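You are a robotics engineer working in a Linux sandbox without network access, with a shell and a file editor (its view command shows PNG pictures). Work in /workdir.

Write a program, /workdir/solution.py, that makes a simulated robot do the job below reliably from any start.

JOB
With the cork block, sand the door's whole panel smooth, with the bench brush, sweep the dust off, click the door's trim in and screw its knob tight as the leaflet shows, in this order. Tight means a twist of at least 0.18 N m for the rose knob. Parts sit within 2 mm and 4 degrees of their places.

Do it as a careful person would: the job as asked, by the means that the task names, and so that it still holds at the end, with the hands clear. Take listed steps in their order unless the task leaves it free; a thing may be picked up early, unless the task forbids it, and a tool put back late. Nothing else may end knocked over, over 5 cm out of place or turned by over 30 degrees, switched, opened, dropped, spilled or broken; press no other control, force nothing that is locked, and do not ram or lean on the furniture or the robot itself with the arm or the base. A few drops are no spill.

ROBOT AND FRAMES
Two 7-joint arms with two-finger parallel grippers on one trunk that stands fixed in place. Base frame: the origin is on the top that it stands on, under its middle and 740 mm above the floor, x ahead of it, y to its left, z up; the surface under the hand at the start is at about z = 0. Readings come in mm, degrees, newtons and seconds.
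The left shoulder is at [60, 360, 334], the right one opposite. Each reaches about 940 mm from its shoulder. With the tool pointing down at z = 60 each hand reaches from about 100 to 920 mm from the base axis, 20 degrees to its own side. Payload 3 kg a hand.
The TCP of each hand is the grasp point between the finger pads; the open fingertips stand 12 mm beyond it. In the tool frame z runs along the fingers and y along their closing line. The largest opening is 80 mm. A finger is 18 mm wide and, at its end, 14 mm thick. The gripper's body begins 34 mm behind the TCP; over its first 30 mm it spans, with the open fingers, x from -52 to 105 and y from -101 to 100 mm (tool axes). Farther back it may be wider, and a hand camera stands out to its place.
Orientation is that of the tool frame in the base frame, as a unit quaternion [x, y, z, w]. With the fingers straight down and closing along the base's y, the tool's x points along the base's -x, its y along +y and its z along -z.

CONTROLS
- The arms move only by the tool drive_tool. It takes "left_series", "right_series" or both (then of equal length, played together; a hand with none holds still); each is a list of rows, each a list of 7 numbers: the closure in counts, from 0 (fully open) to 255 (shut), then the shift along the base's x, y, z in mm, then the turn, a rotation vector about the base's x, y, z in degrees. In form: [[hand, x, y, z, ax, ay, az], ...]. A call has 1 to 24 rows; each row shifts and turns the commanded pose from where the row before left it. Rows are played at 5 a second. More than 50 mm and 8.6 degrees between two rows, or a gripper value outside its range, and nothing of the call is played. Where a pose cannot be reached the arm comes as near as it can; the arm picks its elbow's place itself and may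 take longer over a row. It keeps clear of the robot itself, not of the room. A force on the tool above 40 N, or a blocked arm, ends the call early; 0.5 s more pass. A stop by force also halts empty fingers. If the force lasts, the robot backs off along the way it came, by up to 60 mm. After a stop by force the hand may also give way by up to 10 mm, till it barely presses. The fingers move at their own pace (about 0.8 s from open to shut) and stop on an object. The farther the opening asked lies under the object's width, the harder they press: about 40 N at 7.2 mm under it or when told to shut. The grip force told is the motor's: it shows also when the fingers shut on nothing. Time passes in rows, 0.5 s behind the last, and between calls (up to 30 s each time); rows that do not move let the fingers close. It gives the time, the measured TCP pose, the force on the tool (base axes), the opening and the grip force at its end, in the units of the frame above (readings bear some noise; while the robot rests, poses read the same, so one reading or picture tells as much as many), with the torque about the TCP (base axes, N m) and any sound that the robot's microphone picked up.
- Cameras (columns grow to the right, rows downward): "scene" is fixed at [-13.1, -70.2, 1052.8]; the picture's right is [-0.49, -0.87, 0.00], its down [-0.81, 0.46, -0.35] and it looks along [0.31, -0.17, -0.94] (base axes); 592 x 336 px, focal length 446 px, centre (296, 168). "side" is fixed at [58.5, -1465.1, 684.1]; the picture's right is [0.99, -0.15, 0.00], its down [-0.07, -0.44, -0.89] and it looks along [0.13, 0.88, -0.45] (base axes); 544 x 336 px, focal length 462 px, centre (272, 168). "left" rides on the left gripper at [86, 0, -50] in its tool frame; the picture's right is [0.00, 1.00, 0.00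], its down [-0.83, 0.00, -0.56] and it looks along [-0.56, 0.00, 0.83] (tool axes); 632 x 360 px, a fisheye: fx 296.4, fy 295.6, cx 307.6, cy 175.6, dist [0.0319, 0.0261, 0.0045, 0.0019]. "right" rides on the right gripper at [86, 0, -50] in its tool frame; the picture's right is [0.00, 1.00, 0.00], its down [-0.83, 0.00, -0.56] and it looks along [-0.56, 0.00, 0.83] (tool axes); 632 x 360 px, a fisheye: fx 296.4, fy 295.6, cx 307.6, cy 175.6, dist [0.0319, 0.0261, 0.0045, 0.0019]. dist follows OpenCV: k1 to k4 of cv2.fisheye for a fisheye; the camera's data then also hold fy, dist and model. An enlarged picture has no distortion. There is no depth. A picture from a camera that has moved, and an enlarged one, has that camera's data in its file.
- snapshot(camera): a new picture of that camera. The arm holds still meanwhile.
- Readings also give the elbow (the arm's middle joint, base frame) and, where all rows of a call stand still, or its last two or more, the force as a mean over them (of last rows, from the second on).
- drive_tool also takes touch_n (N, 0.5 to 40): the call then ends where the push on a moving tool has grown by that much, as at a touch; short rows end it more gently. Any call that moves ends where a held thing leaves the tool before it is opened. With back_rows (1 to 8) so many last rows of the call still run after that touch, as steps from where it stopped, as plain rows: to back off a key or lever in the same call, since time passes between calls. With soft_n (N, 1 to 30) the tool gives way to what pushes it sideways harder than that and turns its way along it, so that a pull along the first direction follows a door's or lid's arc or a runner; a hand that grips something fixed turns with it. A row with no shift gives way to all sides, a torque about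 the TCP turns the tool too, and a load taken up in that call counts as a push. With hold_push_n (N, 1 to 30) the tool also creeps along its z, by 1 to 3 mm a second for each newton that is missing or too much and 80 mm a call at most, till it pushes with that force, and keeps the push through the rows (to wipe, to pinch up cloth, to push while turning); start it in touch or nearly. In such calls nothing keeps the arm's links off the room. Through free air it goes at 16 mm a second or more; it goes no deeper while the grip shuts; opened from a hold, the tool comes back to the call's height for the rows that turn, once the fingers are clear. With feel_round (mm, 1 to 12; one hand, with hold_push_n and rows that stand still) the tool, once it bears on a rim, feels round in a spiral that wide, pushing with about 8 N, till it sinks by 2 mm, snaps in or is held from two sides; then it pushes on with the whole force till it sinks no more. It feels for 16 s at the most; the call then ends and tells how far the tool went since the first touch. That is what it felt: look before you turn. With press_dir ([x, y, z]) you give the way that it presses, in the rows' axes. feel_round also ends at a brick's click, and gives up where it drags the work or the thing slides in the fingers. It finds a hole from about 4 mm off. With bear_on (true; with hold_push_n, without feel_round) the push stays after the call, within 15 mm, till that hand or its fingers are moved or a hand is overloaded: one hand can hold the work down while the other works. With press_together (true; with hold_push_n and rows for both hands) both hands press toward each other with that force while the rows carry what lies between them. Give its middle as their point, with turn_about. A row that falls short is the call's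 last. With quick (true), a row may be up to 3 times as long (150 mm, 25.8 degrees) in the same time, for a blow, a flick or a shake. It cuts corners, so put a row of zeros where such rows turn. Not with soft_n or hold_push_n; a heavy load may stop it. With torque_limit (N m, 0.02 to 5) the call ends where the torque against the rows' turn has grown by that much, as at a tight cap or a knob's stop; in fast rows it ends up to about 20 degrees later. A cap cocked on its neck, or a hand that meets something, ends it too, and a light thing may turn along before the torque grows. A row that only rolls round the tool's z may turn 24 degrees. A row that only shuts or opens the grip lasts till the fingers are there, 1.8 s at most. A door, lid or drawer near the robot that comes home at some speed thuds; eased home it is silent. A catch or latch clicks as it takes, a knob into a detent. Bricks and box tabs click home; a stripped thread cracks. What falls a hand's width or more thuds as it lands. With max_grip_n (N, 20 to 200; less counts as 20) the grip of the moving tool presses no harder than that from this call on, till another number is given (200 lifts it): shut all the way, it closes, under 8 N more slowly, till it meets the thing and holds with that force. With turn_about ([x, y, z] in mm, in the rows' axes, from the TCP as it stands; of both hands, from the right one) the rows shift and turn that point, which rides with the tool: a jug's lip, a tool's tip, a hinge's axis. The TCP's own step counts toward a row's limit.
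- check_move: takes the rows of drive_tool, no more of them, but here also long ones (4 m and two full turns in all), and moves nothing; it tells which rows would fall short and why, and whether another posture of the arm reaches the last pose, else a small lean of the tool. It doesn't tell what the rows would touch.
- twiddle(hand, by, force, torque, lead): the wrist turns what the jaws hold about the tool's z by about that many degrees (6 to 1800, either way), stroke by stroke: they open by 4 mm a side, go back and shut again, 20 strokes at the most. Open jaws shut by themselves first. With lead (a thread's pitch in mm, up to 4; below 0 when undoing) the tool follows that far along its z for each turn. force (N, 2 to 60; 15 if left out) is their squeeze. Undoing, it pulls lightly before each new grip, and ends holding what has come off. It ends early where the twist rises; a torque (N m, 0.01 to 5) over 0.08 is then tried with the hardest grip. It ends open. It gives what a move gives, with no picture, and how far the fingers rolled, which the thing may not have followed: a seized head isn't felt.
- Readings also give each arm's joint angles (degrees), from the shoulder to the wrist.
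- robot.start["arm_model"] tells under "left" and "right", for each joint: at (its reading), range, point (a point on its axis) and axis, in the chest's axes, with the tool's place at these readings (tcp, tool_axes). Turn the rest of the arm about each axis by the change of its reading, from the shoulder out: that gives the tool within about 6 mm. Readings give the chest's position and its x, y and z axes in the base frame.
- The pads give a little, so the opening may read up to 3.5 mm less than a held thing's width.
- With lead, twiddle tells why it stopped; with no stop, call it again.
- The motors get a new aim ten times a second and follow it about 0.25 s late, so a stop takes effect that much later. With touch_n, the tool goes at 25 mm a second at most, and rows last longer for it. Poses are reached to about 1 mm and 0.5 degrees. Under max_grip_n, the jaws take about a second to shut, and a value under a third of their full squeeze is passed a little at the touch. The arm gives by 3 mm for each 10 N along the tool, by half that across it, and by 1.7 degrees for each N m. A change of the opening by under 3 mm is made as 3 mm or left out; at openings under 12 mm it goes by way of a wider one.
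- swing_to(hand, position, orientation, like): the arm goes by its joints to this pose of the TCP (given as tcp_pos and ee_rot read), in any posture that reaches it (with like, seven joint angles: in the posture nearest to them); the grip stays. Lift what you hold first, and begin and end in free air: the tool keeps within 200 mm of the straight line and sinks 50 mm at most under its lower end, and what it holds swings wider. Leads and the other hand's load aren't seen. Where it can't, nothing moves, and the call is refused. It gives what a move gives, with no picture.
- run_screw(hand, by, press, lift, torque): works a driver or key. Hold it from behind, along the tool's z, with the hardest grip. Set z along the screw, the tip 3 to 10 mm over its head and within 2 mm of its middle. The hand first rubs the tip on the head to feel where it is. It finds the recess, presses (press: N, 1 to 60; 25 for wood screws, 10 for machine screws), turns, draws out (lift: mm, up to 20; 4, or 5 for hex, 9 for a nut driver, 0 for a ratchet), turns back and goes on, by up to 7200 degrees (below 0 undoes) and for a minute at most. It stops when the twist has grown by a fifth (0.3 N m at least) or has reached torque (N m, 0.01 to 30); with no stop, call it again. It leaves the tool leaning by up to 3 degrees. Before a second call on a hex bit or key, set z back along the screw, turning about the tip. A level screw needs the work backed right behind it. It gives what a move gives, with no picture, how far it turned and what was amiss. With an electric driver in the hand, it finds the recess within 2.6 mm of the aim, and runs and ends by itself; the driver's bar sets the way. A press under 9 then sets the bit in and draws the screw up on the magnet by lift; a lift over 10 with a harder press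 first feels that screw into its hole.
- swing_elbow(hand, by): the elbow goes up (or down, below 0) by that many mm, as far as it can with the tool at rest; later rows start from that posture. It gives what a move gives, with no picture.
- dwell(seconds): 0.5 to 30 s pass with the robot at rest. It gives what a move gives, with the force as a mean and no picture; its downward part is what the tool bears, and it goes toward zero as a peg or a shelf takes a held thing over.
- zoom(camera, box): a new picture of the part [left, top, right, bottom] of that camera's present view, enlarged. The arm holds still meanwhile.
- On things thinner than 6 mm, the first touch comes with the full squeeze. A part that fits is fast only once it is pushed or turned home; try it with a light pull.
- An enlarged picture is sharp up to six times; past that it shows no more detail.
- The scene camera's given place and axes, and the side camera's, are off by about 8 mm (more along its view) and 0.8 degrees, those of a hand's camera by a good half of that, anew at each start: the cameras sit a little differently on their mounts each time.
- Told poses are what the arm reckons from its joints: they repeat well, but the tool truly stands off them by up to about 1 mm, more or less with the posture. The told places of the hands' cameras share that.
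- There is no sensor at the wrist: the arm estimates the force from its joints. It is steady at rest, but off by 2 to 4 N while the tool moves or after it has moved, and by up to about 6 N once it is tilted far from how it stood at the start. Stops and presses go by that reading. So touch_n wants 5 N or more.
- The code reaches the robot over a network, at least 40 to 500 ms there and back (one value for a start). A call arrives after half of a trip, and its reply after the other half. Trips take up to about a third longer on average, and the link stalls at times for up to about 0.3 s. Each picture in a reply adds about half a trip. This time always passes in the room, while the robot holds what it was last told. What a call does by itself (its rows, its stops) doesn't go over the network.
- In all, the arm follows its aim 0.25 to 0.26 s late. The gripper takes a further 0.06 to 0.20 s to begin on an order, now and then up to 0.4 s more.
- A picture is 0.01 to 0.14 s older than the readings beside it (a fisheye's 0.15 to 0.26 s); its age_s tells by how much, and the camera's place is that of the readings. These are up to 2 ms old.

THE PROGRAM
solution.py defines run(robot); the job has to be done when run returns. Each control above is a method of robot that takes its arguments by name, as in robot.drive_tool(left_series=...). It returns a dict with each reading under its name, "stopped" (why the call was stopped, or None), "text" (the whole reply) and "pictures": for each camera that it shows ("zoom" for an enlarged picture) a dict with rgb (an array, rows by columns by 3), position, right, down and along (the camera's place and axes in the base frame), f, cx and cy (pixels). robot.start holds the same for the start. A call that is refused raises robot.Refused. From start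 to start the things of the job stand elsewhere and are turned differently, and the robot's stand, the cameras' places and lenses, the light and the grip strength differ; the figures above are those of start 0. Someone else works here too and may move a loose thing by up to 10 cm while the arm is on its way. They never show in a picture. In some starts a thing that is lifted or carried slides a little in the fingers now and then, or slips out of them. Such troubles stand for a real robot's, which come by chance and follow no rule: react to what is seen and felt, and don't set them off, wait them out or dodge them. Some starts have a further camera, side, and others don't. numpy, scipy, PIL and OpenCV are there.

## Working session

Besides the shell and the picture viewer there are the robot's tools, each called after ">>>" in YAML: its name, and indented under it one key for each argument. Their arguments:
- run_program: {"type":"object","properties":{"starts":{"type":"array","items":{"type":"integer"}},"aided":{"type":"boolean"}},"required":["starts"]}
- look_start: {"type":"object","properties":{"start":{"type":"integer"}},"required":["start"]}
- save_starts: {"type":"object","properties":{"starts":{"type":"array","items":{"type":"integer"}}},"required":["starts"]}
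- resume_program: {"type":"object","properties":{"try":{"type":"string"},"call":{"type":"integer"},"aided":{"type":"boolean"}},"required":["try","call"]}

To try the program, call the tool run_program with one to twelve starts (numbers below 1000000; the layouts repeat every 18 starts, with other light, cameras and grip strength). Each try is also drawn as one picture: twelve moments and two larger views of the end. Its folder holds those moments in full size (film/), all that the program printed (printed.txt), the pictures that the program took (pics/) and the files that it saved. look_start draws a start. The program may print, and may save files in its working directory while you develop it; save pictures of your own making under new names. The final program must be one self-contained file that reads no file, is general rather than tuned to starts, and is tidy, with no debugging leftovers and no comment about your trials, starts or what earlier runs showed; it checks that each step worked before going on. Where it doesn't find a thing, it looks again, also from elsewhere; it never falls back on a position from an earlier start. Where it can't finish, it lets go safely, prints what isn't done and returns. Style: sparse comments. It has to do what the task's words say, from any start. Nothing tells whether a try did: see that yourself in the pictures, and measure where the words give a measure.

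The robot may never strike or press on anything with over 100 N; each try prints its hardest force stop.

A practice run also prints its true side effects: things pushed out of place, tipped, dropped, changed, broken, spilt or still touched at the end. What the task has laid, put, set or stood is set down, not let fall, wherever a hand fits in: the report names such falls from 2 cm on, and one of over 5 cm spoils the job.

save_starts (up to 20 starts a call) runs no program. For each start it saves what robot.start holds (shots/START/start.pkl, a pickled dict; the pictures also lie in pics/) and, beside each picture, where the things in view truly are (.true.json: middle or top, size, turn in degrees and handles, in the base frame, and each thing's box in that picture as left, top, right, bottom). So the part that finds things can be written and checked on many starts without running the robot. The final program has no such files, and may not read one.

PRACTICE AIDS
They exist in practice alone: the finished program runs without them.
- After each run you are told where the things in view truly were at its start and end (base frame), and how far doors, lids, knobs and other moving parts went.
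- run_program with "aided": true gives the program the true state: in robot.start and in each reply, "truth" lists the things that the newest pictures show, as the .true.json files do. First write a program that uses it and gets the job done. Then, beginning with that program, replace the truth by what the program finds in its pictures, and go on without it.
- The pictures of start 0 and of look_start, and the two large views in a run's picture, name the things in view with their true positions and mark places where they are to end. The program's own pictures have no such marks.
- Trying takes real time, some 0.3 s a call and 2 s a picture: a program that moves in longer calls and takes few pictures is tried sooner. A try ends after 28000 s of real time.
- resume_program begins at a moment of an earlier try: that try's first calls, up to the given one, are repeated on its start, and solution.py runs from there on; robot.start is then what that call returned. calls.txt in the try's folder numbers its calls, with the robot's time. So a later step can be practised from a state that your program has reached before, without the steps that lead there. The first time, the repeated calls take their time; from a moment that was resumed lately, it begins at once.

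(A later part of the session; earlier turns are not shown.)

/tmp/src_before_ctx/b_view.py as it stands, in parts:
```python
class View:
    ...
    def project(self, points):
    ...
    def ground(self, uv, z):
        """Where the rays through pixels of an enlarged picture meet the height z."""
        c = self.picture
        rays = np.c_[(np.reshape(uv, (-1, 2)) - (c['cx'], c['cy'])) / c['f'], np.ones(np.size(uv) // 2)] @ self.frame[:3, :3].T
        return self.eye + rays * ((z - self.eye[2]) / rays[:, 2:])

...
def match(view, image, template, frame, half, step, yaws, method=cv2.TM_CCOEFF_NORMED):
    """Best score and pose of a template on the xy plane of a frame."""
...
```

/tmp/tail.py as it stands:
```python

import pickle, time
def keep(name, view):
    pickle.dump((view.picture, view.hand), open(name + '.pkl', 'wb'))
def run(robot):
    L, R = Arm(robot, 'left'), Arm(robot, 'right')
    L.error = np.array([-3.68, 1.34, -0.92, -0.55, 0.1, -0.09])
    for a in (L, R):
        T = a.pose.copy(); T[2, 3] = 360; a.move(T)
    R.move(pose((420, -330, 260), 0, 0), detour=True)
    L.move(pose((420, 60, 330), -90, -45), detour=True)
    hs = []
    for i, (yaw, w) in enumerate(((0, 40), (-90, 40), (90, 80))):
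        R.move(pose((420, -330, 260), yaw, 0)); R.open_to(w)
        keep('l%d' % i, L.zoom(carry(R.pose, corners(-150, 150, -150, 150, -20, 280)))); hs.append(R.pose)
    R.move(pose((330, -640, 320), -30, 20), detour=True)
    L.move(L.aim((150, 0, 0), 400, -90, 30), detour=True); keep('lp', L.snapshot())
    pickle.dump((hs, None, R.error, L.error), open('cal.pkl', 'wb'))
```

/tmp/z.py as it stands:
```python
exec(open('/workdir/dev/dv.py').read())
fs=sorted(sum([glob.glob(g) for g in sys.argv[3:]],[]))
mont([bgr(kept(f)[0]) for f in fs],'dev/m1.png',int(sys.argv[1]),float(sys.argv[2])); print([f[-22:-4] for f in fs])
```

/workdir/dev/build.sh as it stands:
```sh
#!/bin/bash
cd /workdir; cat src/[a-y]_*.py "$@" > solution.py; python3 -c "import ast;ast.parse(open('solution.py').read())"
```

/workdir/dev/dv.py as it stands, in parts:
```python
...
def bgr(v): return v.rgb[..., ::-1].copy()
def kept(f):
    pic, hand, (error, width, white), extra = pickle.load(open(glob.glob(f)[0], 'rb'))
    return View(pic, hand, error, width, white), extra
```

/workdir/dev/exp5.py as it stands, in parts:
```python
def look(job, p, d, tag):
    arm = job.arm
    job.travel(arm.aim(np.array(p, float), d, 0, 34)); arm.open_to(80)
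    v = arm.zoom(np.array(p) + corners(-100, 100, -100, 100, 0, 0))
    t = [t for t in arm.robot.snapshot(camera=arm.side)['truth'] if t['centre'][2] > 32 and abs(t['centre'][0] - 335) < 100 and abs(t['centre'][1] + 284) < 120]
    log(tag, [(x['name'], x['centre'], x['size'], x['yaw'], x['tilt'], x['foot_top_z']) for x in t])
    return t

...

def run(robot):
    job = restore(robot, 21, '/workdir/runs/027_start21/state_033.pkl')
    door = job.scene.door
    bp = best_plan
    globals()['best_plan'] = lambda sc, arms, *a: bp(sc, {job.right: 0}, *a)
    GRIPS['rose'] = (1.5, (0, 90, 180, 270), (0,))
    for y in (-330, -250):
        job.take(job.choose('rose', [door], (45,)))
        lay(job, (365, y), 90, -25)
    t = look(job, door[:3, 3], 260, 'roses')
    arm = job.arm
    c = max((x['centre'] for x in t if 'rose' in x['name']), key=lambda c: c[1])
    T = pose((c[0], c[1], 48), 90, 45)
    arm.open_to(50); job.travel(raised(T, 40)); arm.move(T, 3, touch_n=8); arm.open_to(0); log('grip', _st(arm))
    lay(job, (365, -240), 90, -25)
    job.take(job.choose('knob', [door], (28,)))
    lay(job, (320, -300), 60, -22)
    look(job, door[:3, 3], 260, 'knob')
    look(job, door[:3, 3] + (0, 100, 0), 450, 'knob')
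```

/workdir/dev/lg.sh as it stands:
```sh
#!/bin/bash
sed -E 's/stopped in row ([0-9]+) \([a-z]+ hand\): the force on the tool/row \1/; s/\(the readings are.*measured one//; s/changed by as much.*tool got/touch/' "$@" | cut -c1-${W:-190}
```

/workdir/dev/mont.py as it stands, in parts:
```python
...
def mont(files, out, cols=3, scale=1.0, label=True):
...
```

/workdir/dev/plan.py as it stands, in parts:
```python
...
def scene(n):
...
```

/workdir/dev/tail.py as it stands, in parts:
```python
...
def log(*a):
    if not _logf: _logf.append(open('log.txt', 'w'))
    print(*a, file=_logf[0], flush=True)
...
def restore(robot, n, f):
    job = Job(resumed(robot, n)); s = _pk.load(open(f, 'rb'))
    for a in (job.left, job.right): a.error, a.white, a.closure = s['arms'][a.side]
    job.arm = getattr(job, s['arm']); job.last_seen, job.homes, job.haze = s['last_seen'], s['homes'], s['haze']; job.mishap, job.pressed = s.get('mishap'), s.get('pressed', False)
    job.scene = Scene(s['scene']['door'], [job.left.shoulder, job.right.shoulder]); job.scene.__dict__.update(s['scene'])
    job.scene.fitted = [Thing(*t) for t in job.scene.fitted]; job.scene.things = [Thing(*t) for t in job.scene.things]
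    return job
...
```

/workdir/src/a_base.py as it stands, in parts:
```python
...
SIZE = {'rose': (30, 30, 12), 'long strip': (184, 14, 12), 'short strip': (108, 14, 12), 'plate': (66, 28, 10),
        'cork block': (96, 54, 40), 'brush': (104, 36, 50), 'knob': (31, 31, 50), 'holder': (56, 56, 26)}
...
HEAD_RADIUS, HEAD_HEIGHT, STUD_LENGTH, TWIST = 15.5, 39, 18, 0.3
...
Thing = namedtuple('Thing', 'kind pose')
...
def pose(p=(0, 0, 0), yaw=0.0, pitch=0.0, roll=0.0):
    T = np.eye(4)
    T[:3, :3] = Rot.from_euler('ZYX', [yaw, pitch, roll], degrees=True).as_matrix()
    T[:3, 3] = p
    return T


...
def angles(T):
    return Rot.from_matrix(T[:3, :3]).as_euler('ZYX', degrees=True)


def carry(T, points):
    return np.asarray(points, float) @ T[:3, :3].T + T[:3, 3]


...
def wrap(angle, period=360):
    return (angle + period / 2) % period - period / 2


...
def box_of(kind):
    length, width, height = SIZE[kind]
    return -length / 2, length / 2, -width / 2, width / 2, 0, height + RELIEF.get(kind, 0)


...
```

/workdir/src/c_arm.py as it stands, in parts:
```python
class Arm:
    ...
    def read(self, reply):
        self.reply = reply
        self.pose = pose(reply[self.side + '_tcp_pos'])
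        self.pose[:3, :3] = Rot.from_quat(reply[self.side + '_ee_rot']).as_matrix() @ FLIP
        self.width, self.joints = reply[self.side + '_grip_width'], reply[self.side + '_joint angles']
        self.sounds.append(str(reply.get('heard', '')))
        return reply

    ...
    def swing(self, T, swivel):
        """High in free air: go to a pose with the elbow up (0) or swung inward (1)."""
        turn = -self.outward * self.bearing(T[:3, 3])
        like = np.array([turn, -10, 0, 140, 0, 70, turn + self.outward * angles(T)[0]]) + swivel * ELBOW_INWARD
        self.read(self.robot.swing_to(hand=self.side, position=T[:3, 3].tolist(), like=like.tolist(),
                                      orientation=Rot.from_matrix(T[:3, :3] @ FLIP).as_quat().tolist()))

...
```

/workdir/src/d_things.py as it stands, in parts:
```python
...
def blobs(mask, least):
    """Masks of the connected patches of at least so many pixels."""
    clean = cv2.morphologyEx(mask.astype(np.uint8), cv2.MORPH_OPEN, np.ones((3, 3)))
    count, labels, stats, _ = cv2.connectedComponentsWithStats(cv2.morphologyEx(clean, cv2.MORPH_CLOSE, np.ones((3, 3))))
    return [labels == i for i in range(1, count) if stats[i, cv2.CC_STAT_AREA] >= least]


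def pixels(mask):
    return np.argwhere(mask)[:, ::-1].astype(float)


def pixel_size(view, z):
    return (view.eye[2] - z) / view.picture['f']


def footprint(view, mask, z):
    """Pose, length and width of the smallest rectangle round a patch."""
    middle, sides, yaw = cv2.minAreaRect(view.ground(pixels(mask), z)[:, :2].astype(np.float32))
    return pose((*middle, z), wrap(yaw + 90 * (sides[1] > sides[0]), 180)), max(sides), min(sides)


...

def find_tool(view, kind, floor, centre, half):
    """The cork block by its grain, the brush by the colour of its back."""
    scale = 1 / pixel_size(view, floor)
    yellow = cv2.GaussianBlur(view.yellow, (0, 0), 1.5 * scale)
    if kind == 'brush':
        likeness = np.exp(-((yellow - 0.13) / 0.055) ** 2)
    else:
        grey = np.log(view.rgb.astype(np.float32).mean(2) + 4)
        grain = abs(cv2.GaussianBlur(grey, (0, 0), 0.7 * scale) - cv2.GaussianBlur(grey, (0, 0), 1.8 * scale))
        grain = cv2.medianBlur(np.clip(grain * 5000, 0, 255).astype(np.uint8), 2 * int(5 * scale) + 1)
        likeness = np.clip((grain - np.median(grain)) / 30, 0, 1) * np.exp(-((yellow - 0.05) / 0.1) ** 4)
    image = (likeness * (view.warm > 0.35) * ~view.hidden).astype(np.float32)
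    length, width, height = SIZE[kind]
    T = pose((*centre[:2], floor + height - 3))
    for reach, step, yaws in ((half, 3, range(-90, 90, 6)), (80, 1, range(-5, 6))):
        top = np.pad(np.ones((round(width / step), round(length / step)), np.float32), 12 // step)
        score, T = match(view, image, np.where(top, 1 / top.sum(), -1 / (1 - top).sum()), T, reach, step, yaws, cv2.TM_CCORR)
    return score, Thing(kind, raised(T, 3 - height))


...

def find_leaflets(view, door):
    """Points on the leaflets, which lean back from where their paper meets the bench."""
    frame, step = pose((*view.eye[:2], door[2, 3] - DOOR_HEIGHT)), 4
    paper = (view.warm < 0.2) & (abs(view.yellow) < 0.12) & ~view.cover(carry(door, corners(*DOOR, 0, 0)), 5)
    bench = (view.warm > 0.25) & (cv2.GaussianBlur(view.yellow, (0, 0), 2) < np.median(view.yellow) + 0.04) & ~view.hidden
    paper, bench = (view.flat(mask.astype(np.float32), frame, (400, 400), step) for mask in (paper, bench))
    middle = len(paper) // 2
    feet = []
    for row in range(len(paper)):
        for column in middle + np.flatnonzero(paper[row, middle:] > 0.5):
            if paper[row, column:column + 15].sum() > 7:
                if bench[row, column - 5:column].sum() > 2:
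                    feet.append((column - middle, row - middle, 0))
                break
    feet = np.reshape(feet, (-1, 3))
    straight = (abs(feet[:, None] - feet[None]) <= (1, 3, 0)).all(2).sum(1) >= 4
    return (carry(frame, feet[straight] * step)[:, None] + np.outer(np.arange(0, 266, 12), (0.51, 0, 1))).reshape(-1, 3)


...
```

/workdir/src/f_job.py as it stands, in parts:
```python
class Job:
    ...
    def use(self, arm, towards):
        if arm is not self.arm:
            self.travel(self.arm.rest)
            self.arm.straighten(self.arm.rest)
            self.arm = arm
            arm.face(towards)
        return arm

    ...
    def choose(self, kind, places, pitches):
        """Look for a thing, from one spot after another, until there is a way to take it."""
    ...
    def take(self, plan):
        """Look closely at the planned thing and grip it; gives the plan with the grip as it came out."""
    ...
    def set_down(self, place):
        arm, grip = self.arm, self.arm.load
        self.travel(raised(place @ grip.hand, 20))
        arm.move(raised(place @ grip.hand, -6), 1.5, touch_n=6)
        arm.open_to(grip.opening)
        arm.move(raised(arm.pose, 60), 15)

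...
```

View /workdir/dev/m1.png

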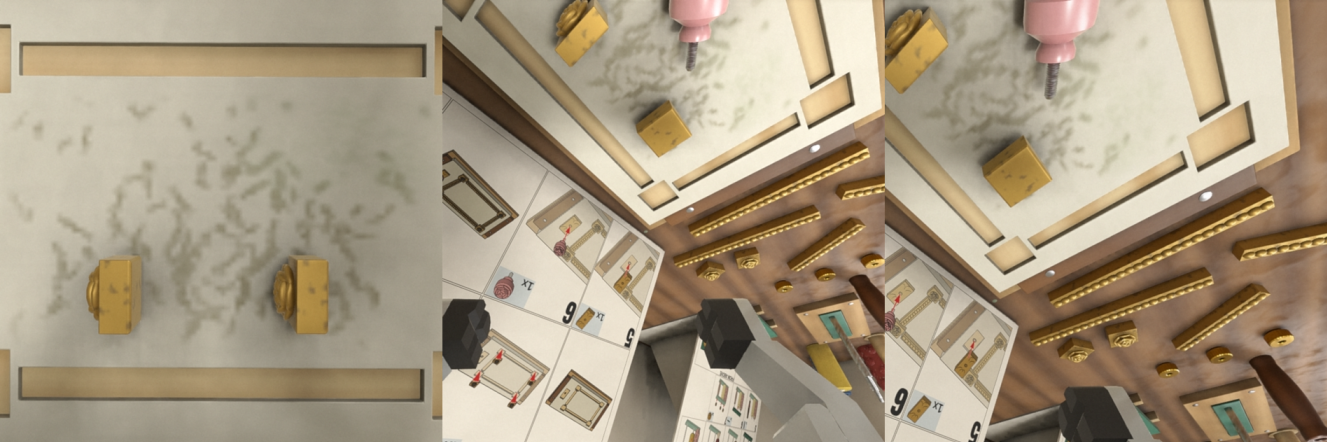

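```bash
cd /workdir; tail -2 runs/031_start21/calls.txt; python3 - <<'E'
s=open('dev/exp5.py').read()
s=s[:s.index('def run(robot)')]+'''def run(robot):
    job = restore(robot, 21, '/workdir/runs/027_start21/state_033.pkl')
    door = job.scene.door; arm = job.arm = job.right
    arm.swing(pose((400, -284, 330), 0, 25), 0)
    look(job, door[:3, 3], 260, 'a')
    look(job, door[:3, 3] + (60, 80, 0), 450, 'b')
    job.take(job.choose('short strip', [door], (20,)))
    job.set_down(door @ pose((-50, 20, 0), 90))
    job.take(job.choose('rose', [door], (20,))) if 0 else 0
    job.use(job.right, door[:3, 3])
    look(job, door[:3, 3], 260, 'c')
    look(job, (400, 40, 0), 260, 'd')
    look(job, (300, -640, 0), 300, 'e')
'''
open('dev/exp6.py','w').write(s)
E
dev/build.sh dev/tail.py dev/exp6.py
```

```text
122 226.3 s zoom
123 226.5 s snapshot
```

>>> resume_program:
  try: "031_start21"
  call: 123
  aided: true

```text
start 21: the program ran to its end; ended at 299 s after 42 calls; force stops 1, the hardest at 40 N; side effects: none; picture: runs/032_start21/film.png
truly, at the start (base frame, mm): cork block middle [208.0, -550.0, 20.0], turned -24.0 degrees; rough door paint middle [335.0, -284.0, 31.0], turned -90.0 degrees; bench brush middle [245.0, -667.0, 25.0], turned 16.0 degrees; door dust middle [335.0, -284.0, 31.0], turned -90.0 degrees; leaf backplate middle [365.0, -677.0, 6.0], turned -83.0 degrees; corner rose middle [391.0, 91.0, 10.0], turned -95.0 degrees; corner rose middle [383.0, 40.0, 10.0], turned -104.0 degrees; corner rose middle [527.0, -6.0, 10.0], turned -82.0 degrees; corner rose middle [439.0, 38.0, 10.0], turned -60.0 degrees; long beading strip middle [325.0, -73.0, 8.0], turned 2.0 degrees; long beading strip middle [377.0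, -12.0, 8.0], turned -3.0 degrees; short beading strip middle [210.0, -5.0, 8.0], turned -112.0 degrees; short beading strip middle [294.0, 79.0, 8.0], turned -56.0 degrees; rose knob middle [514.0, -568.0, 33.0], turned -92.0 degrees; door leaflet middle [575.0, -255.0, 133.0], turned -87.0 degrees; knob holder middle [514.0, -568.0, 13.0], turned -92.0 degrees
truly, at the end (base frame, mm): cork block middle [208.0, -550.0, 20.0], turned -24.0 degrees; rough door paint middle [335.0, -284.0, 31.0], turned -90.0 degrees; bench brush middle [245.0, -667.0, 25.0], turned 16.0 degrees; door dust middle [335.0, -284.0, 31.0], turned -90.0 degrees; leaf backplate middle [365.0, -677.0, 6.0], turned -83.0 degrees; corner rose middle [365.0, -241.0, 40.0], turned 91.0 degrees; corner rose middle [383.0, 40.0, 10.0], turned -104.0 degrees; corner rose middle [369.0, -332.0, 45.0], turned 90.0 degrees; corner rose middle [439.0, 38.0, 10.0], turned -60.0 degrees; long beading strip middle [325.0, -73.0, 8.0], turned 2.0 degrees; long beading strip middle [377.0, -12.0, 8.0], turned -3.0 degrees; short beading strip middle [210.0, -5.0, 8.0], turned -112.0 degrees; short beading strip middle [285.0, -264.0, 38.0], turned 0.0 degrees; rose knob middle [320.0, -284.0, 42.0], turned 71.0 degrees; knob holder middle [514.0, -567.0, 13.0], turned -92.0 degrees; roller frame middle [325.0, 400.0, 74.0], turned -90.0 degrees
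```

```bash
cd /workdir; W=200 dev/lg.sh runs/032_start21/log.txt | grep -v swing;  python3 /tmp/z.py 3 0.7 'runs/032_start21/*look.pkl'
```

```text
a [('corner rose', [365.0, -241.0, 40.0], [30.0, 30.0, 20.0], 91.0, 180, [30.0, 50.0]), ('corner rose', [369.0, -332.0, 45.0], [30.0, 30.0, 20.0], 90.0, 90, [30.0, 60.0]), ('rose knob', [320.0, -284.0
b [('corner rose', [365.0, -241.0, 40.0], [30.0, 30.0, 20.0], 91.0, 180, [30.0, 50.0]), ('corner rose', [369.0, -332.0, 45.0], [30.0, 30.0, 20.0], 90.0, 90, [30.0, 60.0]), ('rose knob', [320.0, -284.0
plan short strip right cost 39 at [293.  80.  -0.] 34 grip [15.  0. 18.] [ 0. 20.] 32 to [ 335. -284.] -0
  took, close-up shift [ 0.6 -0.6  0. ] r t269 p[306.3  87.5  43.6] a[34.4 20.1  0.5] F[ 2  0 -1] w13.0 q[ 47  32  12 120   3  47  21]
  set down r t280 p[ 284.5 -248.2  108.2] a[89.8 20.   0. ] F[ 2 -1 -2] w31.9 q[ 45 -15 -16 174 -36  37 -27]
c [('corner rose', [365.0, -241.0, 40.0], [30.0, 30.0, 20.0], 91.0, 180, [30.0, 50.0]), ('corner rose', [369.0, -332.0, 45.0], [30.0, 30.0, 20.0], 90.0, 90, [30.0, 60.0]), ('short beading strip', [285
d [('corner rose', [365.0, -241.0, 40.0], [30.0, 30.0, 20.0], 91.0, 180, [30.0, 50.0]), ('corner rose', [369.0, -332.0, 45.0], [30.0, 30.0, 20.0], 90.0, 90, [30.0, 60.0]), ('short beading strip', [285
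e [('corner rose', [365.0, -241.0, 40.0], [30.0, 30.0, 20.0], 91.0, 180, [30.0, 50.0]), ('corner rose', [369.0, -332.0, 45.0], [30.0, 30.0, 20.0], 90.0, 90, [30.0, 60.0]), ('short beading strip', [285
['2_start21/001_look', '2_start21/002_look', '2_start21/006_look', '2_start21/007_look', '2_start21/008_look']
```

View /workdir/dev/m1.png

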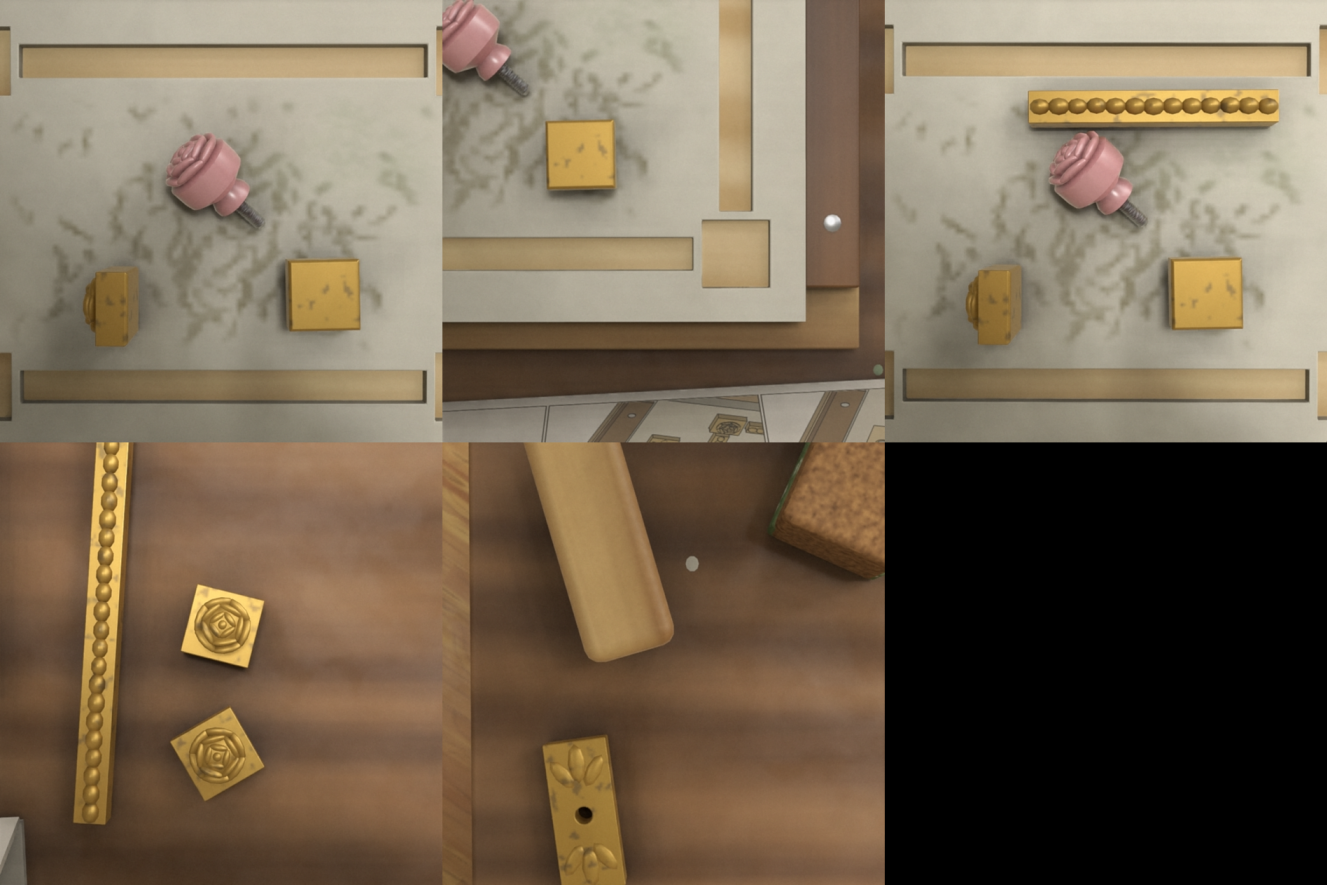

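```bash
cd /workdir; grep -o "('rose knob.*" runs/032_start21/log.txt | cut -c1-100 | head -3
```

```text
('rose knob', [320.0, -284.0, 42.0], [31.0, 31.0, 50.0], 71.0, 68, [16.0, 68.0])]
('rose knob', [320.0, -284.0, 42.0], [31.0, 31.0, 50.0], 71.0, 68, [16.0, 68.0])]
('rose knob', [320.0, -284.0, 42.0], [31.0, 31.0, 50.0], 71.0, 68, [16.0, 68.0])]
```

```bash
cd /workdir; python3 - <<'E'
def sub(f, a, b, n=1):
    s=open(f).read(); assert s.count(a)>=1, (f,a); open(f,'w').write(s.replace(a,b) if n==0 else s.replace(a,b,n))
A,C,D,E_,F=['src/'+x for x in ('a_base.py','c_arm.py','d_things.py','e_scene.py','f_job.py')]
s=open(D).read()
i,j=s.index('def find_tool('),s.index('def find_leaflets(')
s=s[:i]+'''def likeness(view, kind, floor):
    """How much each pixel looks like a kind of thing: by its colour, or by the cork's grain."""
    scale = 1 / pixel_size(view, floor)
    yellow = cv2.GaussianBlur(view.yellow, (0, 0), 1.5 * scale)
    if kind == 'cork block':
        grey = np.log(view.rgb.astype(np.float32).mean(2) + 4)
        grain = abs(cv2.GaussianBlur(grey, (0, 0), 0.7 * scale) - cv2.GaussianBlur(grey, (0, 0), 1.8 * scale))
        grain = cv2.medianBlur(np.clip(grain * 5000, 0, 255).astype(np.uint8), 2 * int(5 * scale) + 1)
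        like = np.clip((grain - np.median(grain)) / 30, 0, 1) * np.exp(-((yellow - 0.05) / 0.1) ** 4) * (view.warm > 0.35)
    elif kind == 'brush':
        like = np.exp(-((yellow - 0.13) / 0.055) ** 2) * (view.warm > 0.35)
    elif kind == 'knob':
        like = (view.yellow < -0.17) & (view.warm > 0.1)
    else:
        like = view.gold > 0.38
    return (like * ~view.hidden).astype(np.float32)


def locate(view, image, shape, centre, half):
    """Score and pose of the shape, made of rectangles, that best covers a likeness at the height of a centre."""
    T, extent = pose(centre), abs(np.reshape(shape, (-1, 2, 2))).max((0, 2)) + 12
    for reach, step, yaws in ((half, 3, range(0, 360, 6)), (extent.max() + 20, 1, range(-5, 6))):
        x, y = np.meshgrid(*[np.arange(-(e // step), e // step + 1) * step for e in extent])
        top = np.float32(np.any([(x0 < x) & (x < x1) & (y0 < y) & (y < y1) for x0, x1, y0, y1 in shape], 0))
        score, T = match(view, image, np.where(top, 1 / top.sum(), -1 / (1 - top).sum()), T, reach, step, yaws, cv2.TM_CCORR)
    return score, T


def find_tool(view, kind, floor, centre, half):
    top = floor + SIZE[kind][2] - 3
    score, T = locate(view, likeness(view, kind, floor), [box_of(kind)[:4]], (*centre[:2], top), half)
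    return Thing(kind, pose((*T[:2, 3], floor), wrap(angles(T)[0], 180))) if score > 0.45 else None


def find_knob(view, foot):
    """The knob standing upright, by the middle of its pink head."""
    for mask in blobs(likeness(view, 'knob', foot), 300 / pixel_size(view, foot) ** 2):
        middle = view.ground(pixels(mask).mean(0), foot + HEAD_HEIGHT)[0]
        if 26 < footprint(view, mask, foot + HEAD_HEIGHT)[2] < 44:
            return Thing('knob', pose((*middle[:2], foot)))
    return None


def ripple(view, T, length):
    """How much the brightness varies along x, in each of the bands 2 mm apart that run along a frame."""
    flat = cv2.GaussianBlur(view.flat(view.light, T, (length / 2 - 4, 12), 0.5), (0, 0), 1.5)
    return np.median(abs(np.diff(flat)), 1)[::4]


'''+s[j:]
open(D,'w').write(s)
E
cat > /tmp/a.py <<'E'
exec(open('/workdir/dev/dv.py').read())
SH={'rose':[[(-15,15,-15,15)],[(-9,3,-15,15),(2,6,-11,11),(5,9,-7,7)]],
 'knob':[[(-15,15,-7,7),(-12,12,-12,12),(-7,7,-15,15)],[(-11,8,-15.5,15.5),(7,12,-11,11),(-22,-10,-8,8)]],
 'short strip':[[box_of('short strip')[:4]]],'long strip':[[box_of('long strip')[:4]]],'brush':[[box_of('brush')[:4]]],'plate':[[box_of('plate')[:4]]]}
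ims=[]
for f,k,c,h in [('029*/004*','short strip',(335,-284,42),90),('032*/006*','short strip',(300,-270,42),90),('032*/007*','long strip',(380,-12,12),130),('029*/008*','brush',(335,-284,62),130),('032*/008*','brush',(260,-660,47),130),('029*/012*','knob',(335,-284,70),100),('029*/011*','knob',(335,-284,70),100),('032*/001*','knob',(335,-284,45),100),('031*/006*','rose',(365,-251,50),45),('031*/006*','rose',(365,-331,50),45),('032*/002*','rose',(365,-241,50),45),('032*/007*','rose',(385,40,12),45),('032*/008*','plate',(365,-677,10),70)]:
    v,_=kept('runs/'+f+'look.pkl'); im=likeness(v,k,c[2]); b=bgr(v); b[...,0]=im*255
    out=[]
    for sh,col in zip(SH[k],((0,255,0),(0,0,255))):
        s,T=locate(v,im,sh,c,h); out.append((s,T))
        for q in sh: cv2.polylines(b,[v.project(carry(T,[(q[0],q[2],0),(q[1],q[2],0),(q[1],q[3],0),(q[0],q[3],0)])).astype(np.int32)],True,col,2)
    s,T=max(out,key=lambda o:o[0])
    print(k,['%.2f'%o[0] for o in out],T[:2,3],'%.0f'%angles(T)[0],(ripple(v,T,SIZE[k][0])*1000).round().astype(int))
    if k=='brush': print(np.median(v.flat(v.light,T,(40,36),4),1))
    ims.append(b)
mont(ims,'dev/m1.png',5,0.42)
E
python3 /tmp/a.py
```

```text
short strip ['0.93'] [ 336. -281.] 90 [10  9  7  2  3  3  3  3  3 23 33  8  7]
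short strip ['0.96'] [ 285. -263.] -90 [ 1  1  1  3 23 53 43 38  7  2  2  4  4]
long strip ['0.82'] [392.01 -12.15] 176 [ 5  5  4  3  3 29 58 36 19  6  4  4  4]
brush ['0.55'] [ 366.   -284.05] 87 [2 2 3 3 3 2 2 2 2 2 2 2 3]
[3.65 3.64 3.83 3.79 3.75 4.04 4.77 4.74 4.68 4.74 4.79 4.71 4.69 4.7  4.65 4.52 5.27 5.27 5.21]
brush ['0.61'] [ 256.18 -664.43] 16 [1 1 1 1 1 1 1 1 1 1 1 1 2]
[4.27 4.22 4.11 4.03 3.96 4.66 4.94 4.97 4.96 4.96 4.9  4.88 4.77 4.87 4.12 4.16 4.18 4.25 4.24]
knob ['0.87', '0.79'] [ 295. -345.] 0 [16 22 20 24 17 12 25 23 24 30 12 13 28]
knob ['0.89', '0.82'] [ 295. -345.] 0 [21 22 18 28 11 31 21 19 28 28 22 15 24]
knob ['0.91', '0.91'] [ 311.82 -292.64] -133 [26 13 20 18 12 15 10 13 13 10 13 14 19]
rose ['0.66', '0.90'] [ 365. -248.] -95 [ 6  4  6  6 12 23 10 15 10  7  9 10 11]
rose ['0.60', '0.88'] [ 366.09 -329.17] 95 [ 8  5  5  9 10  6  4 18 14  4  4  6  5]
rose ['0.98', '0.77'] [ 365. -241.] 0 [1 1 1 1 1 1 3 2 1 1 2 3 2]
rose ['0.95', '0.74'] [383.04  40.42] 78 [19 29 23 20 24 30 30 31 31 23 25 20 23]
plate ['0.93'] [ 364.9  -676.01] -174 [ 2  3  5  5  7 16 14 11 11  6  4  3  6]
```

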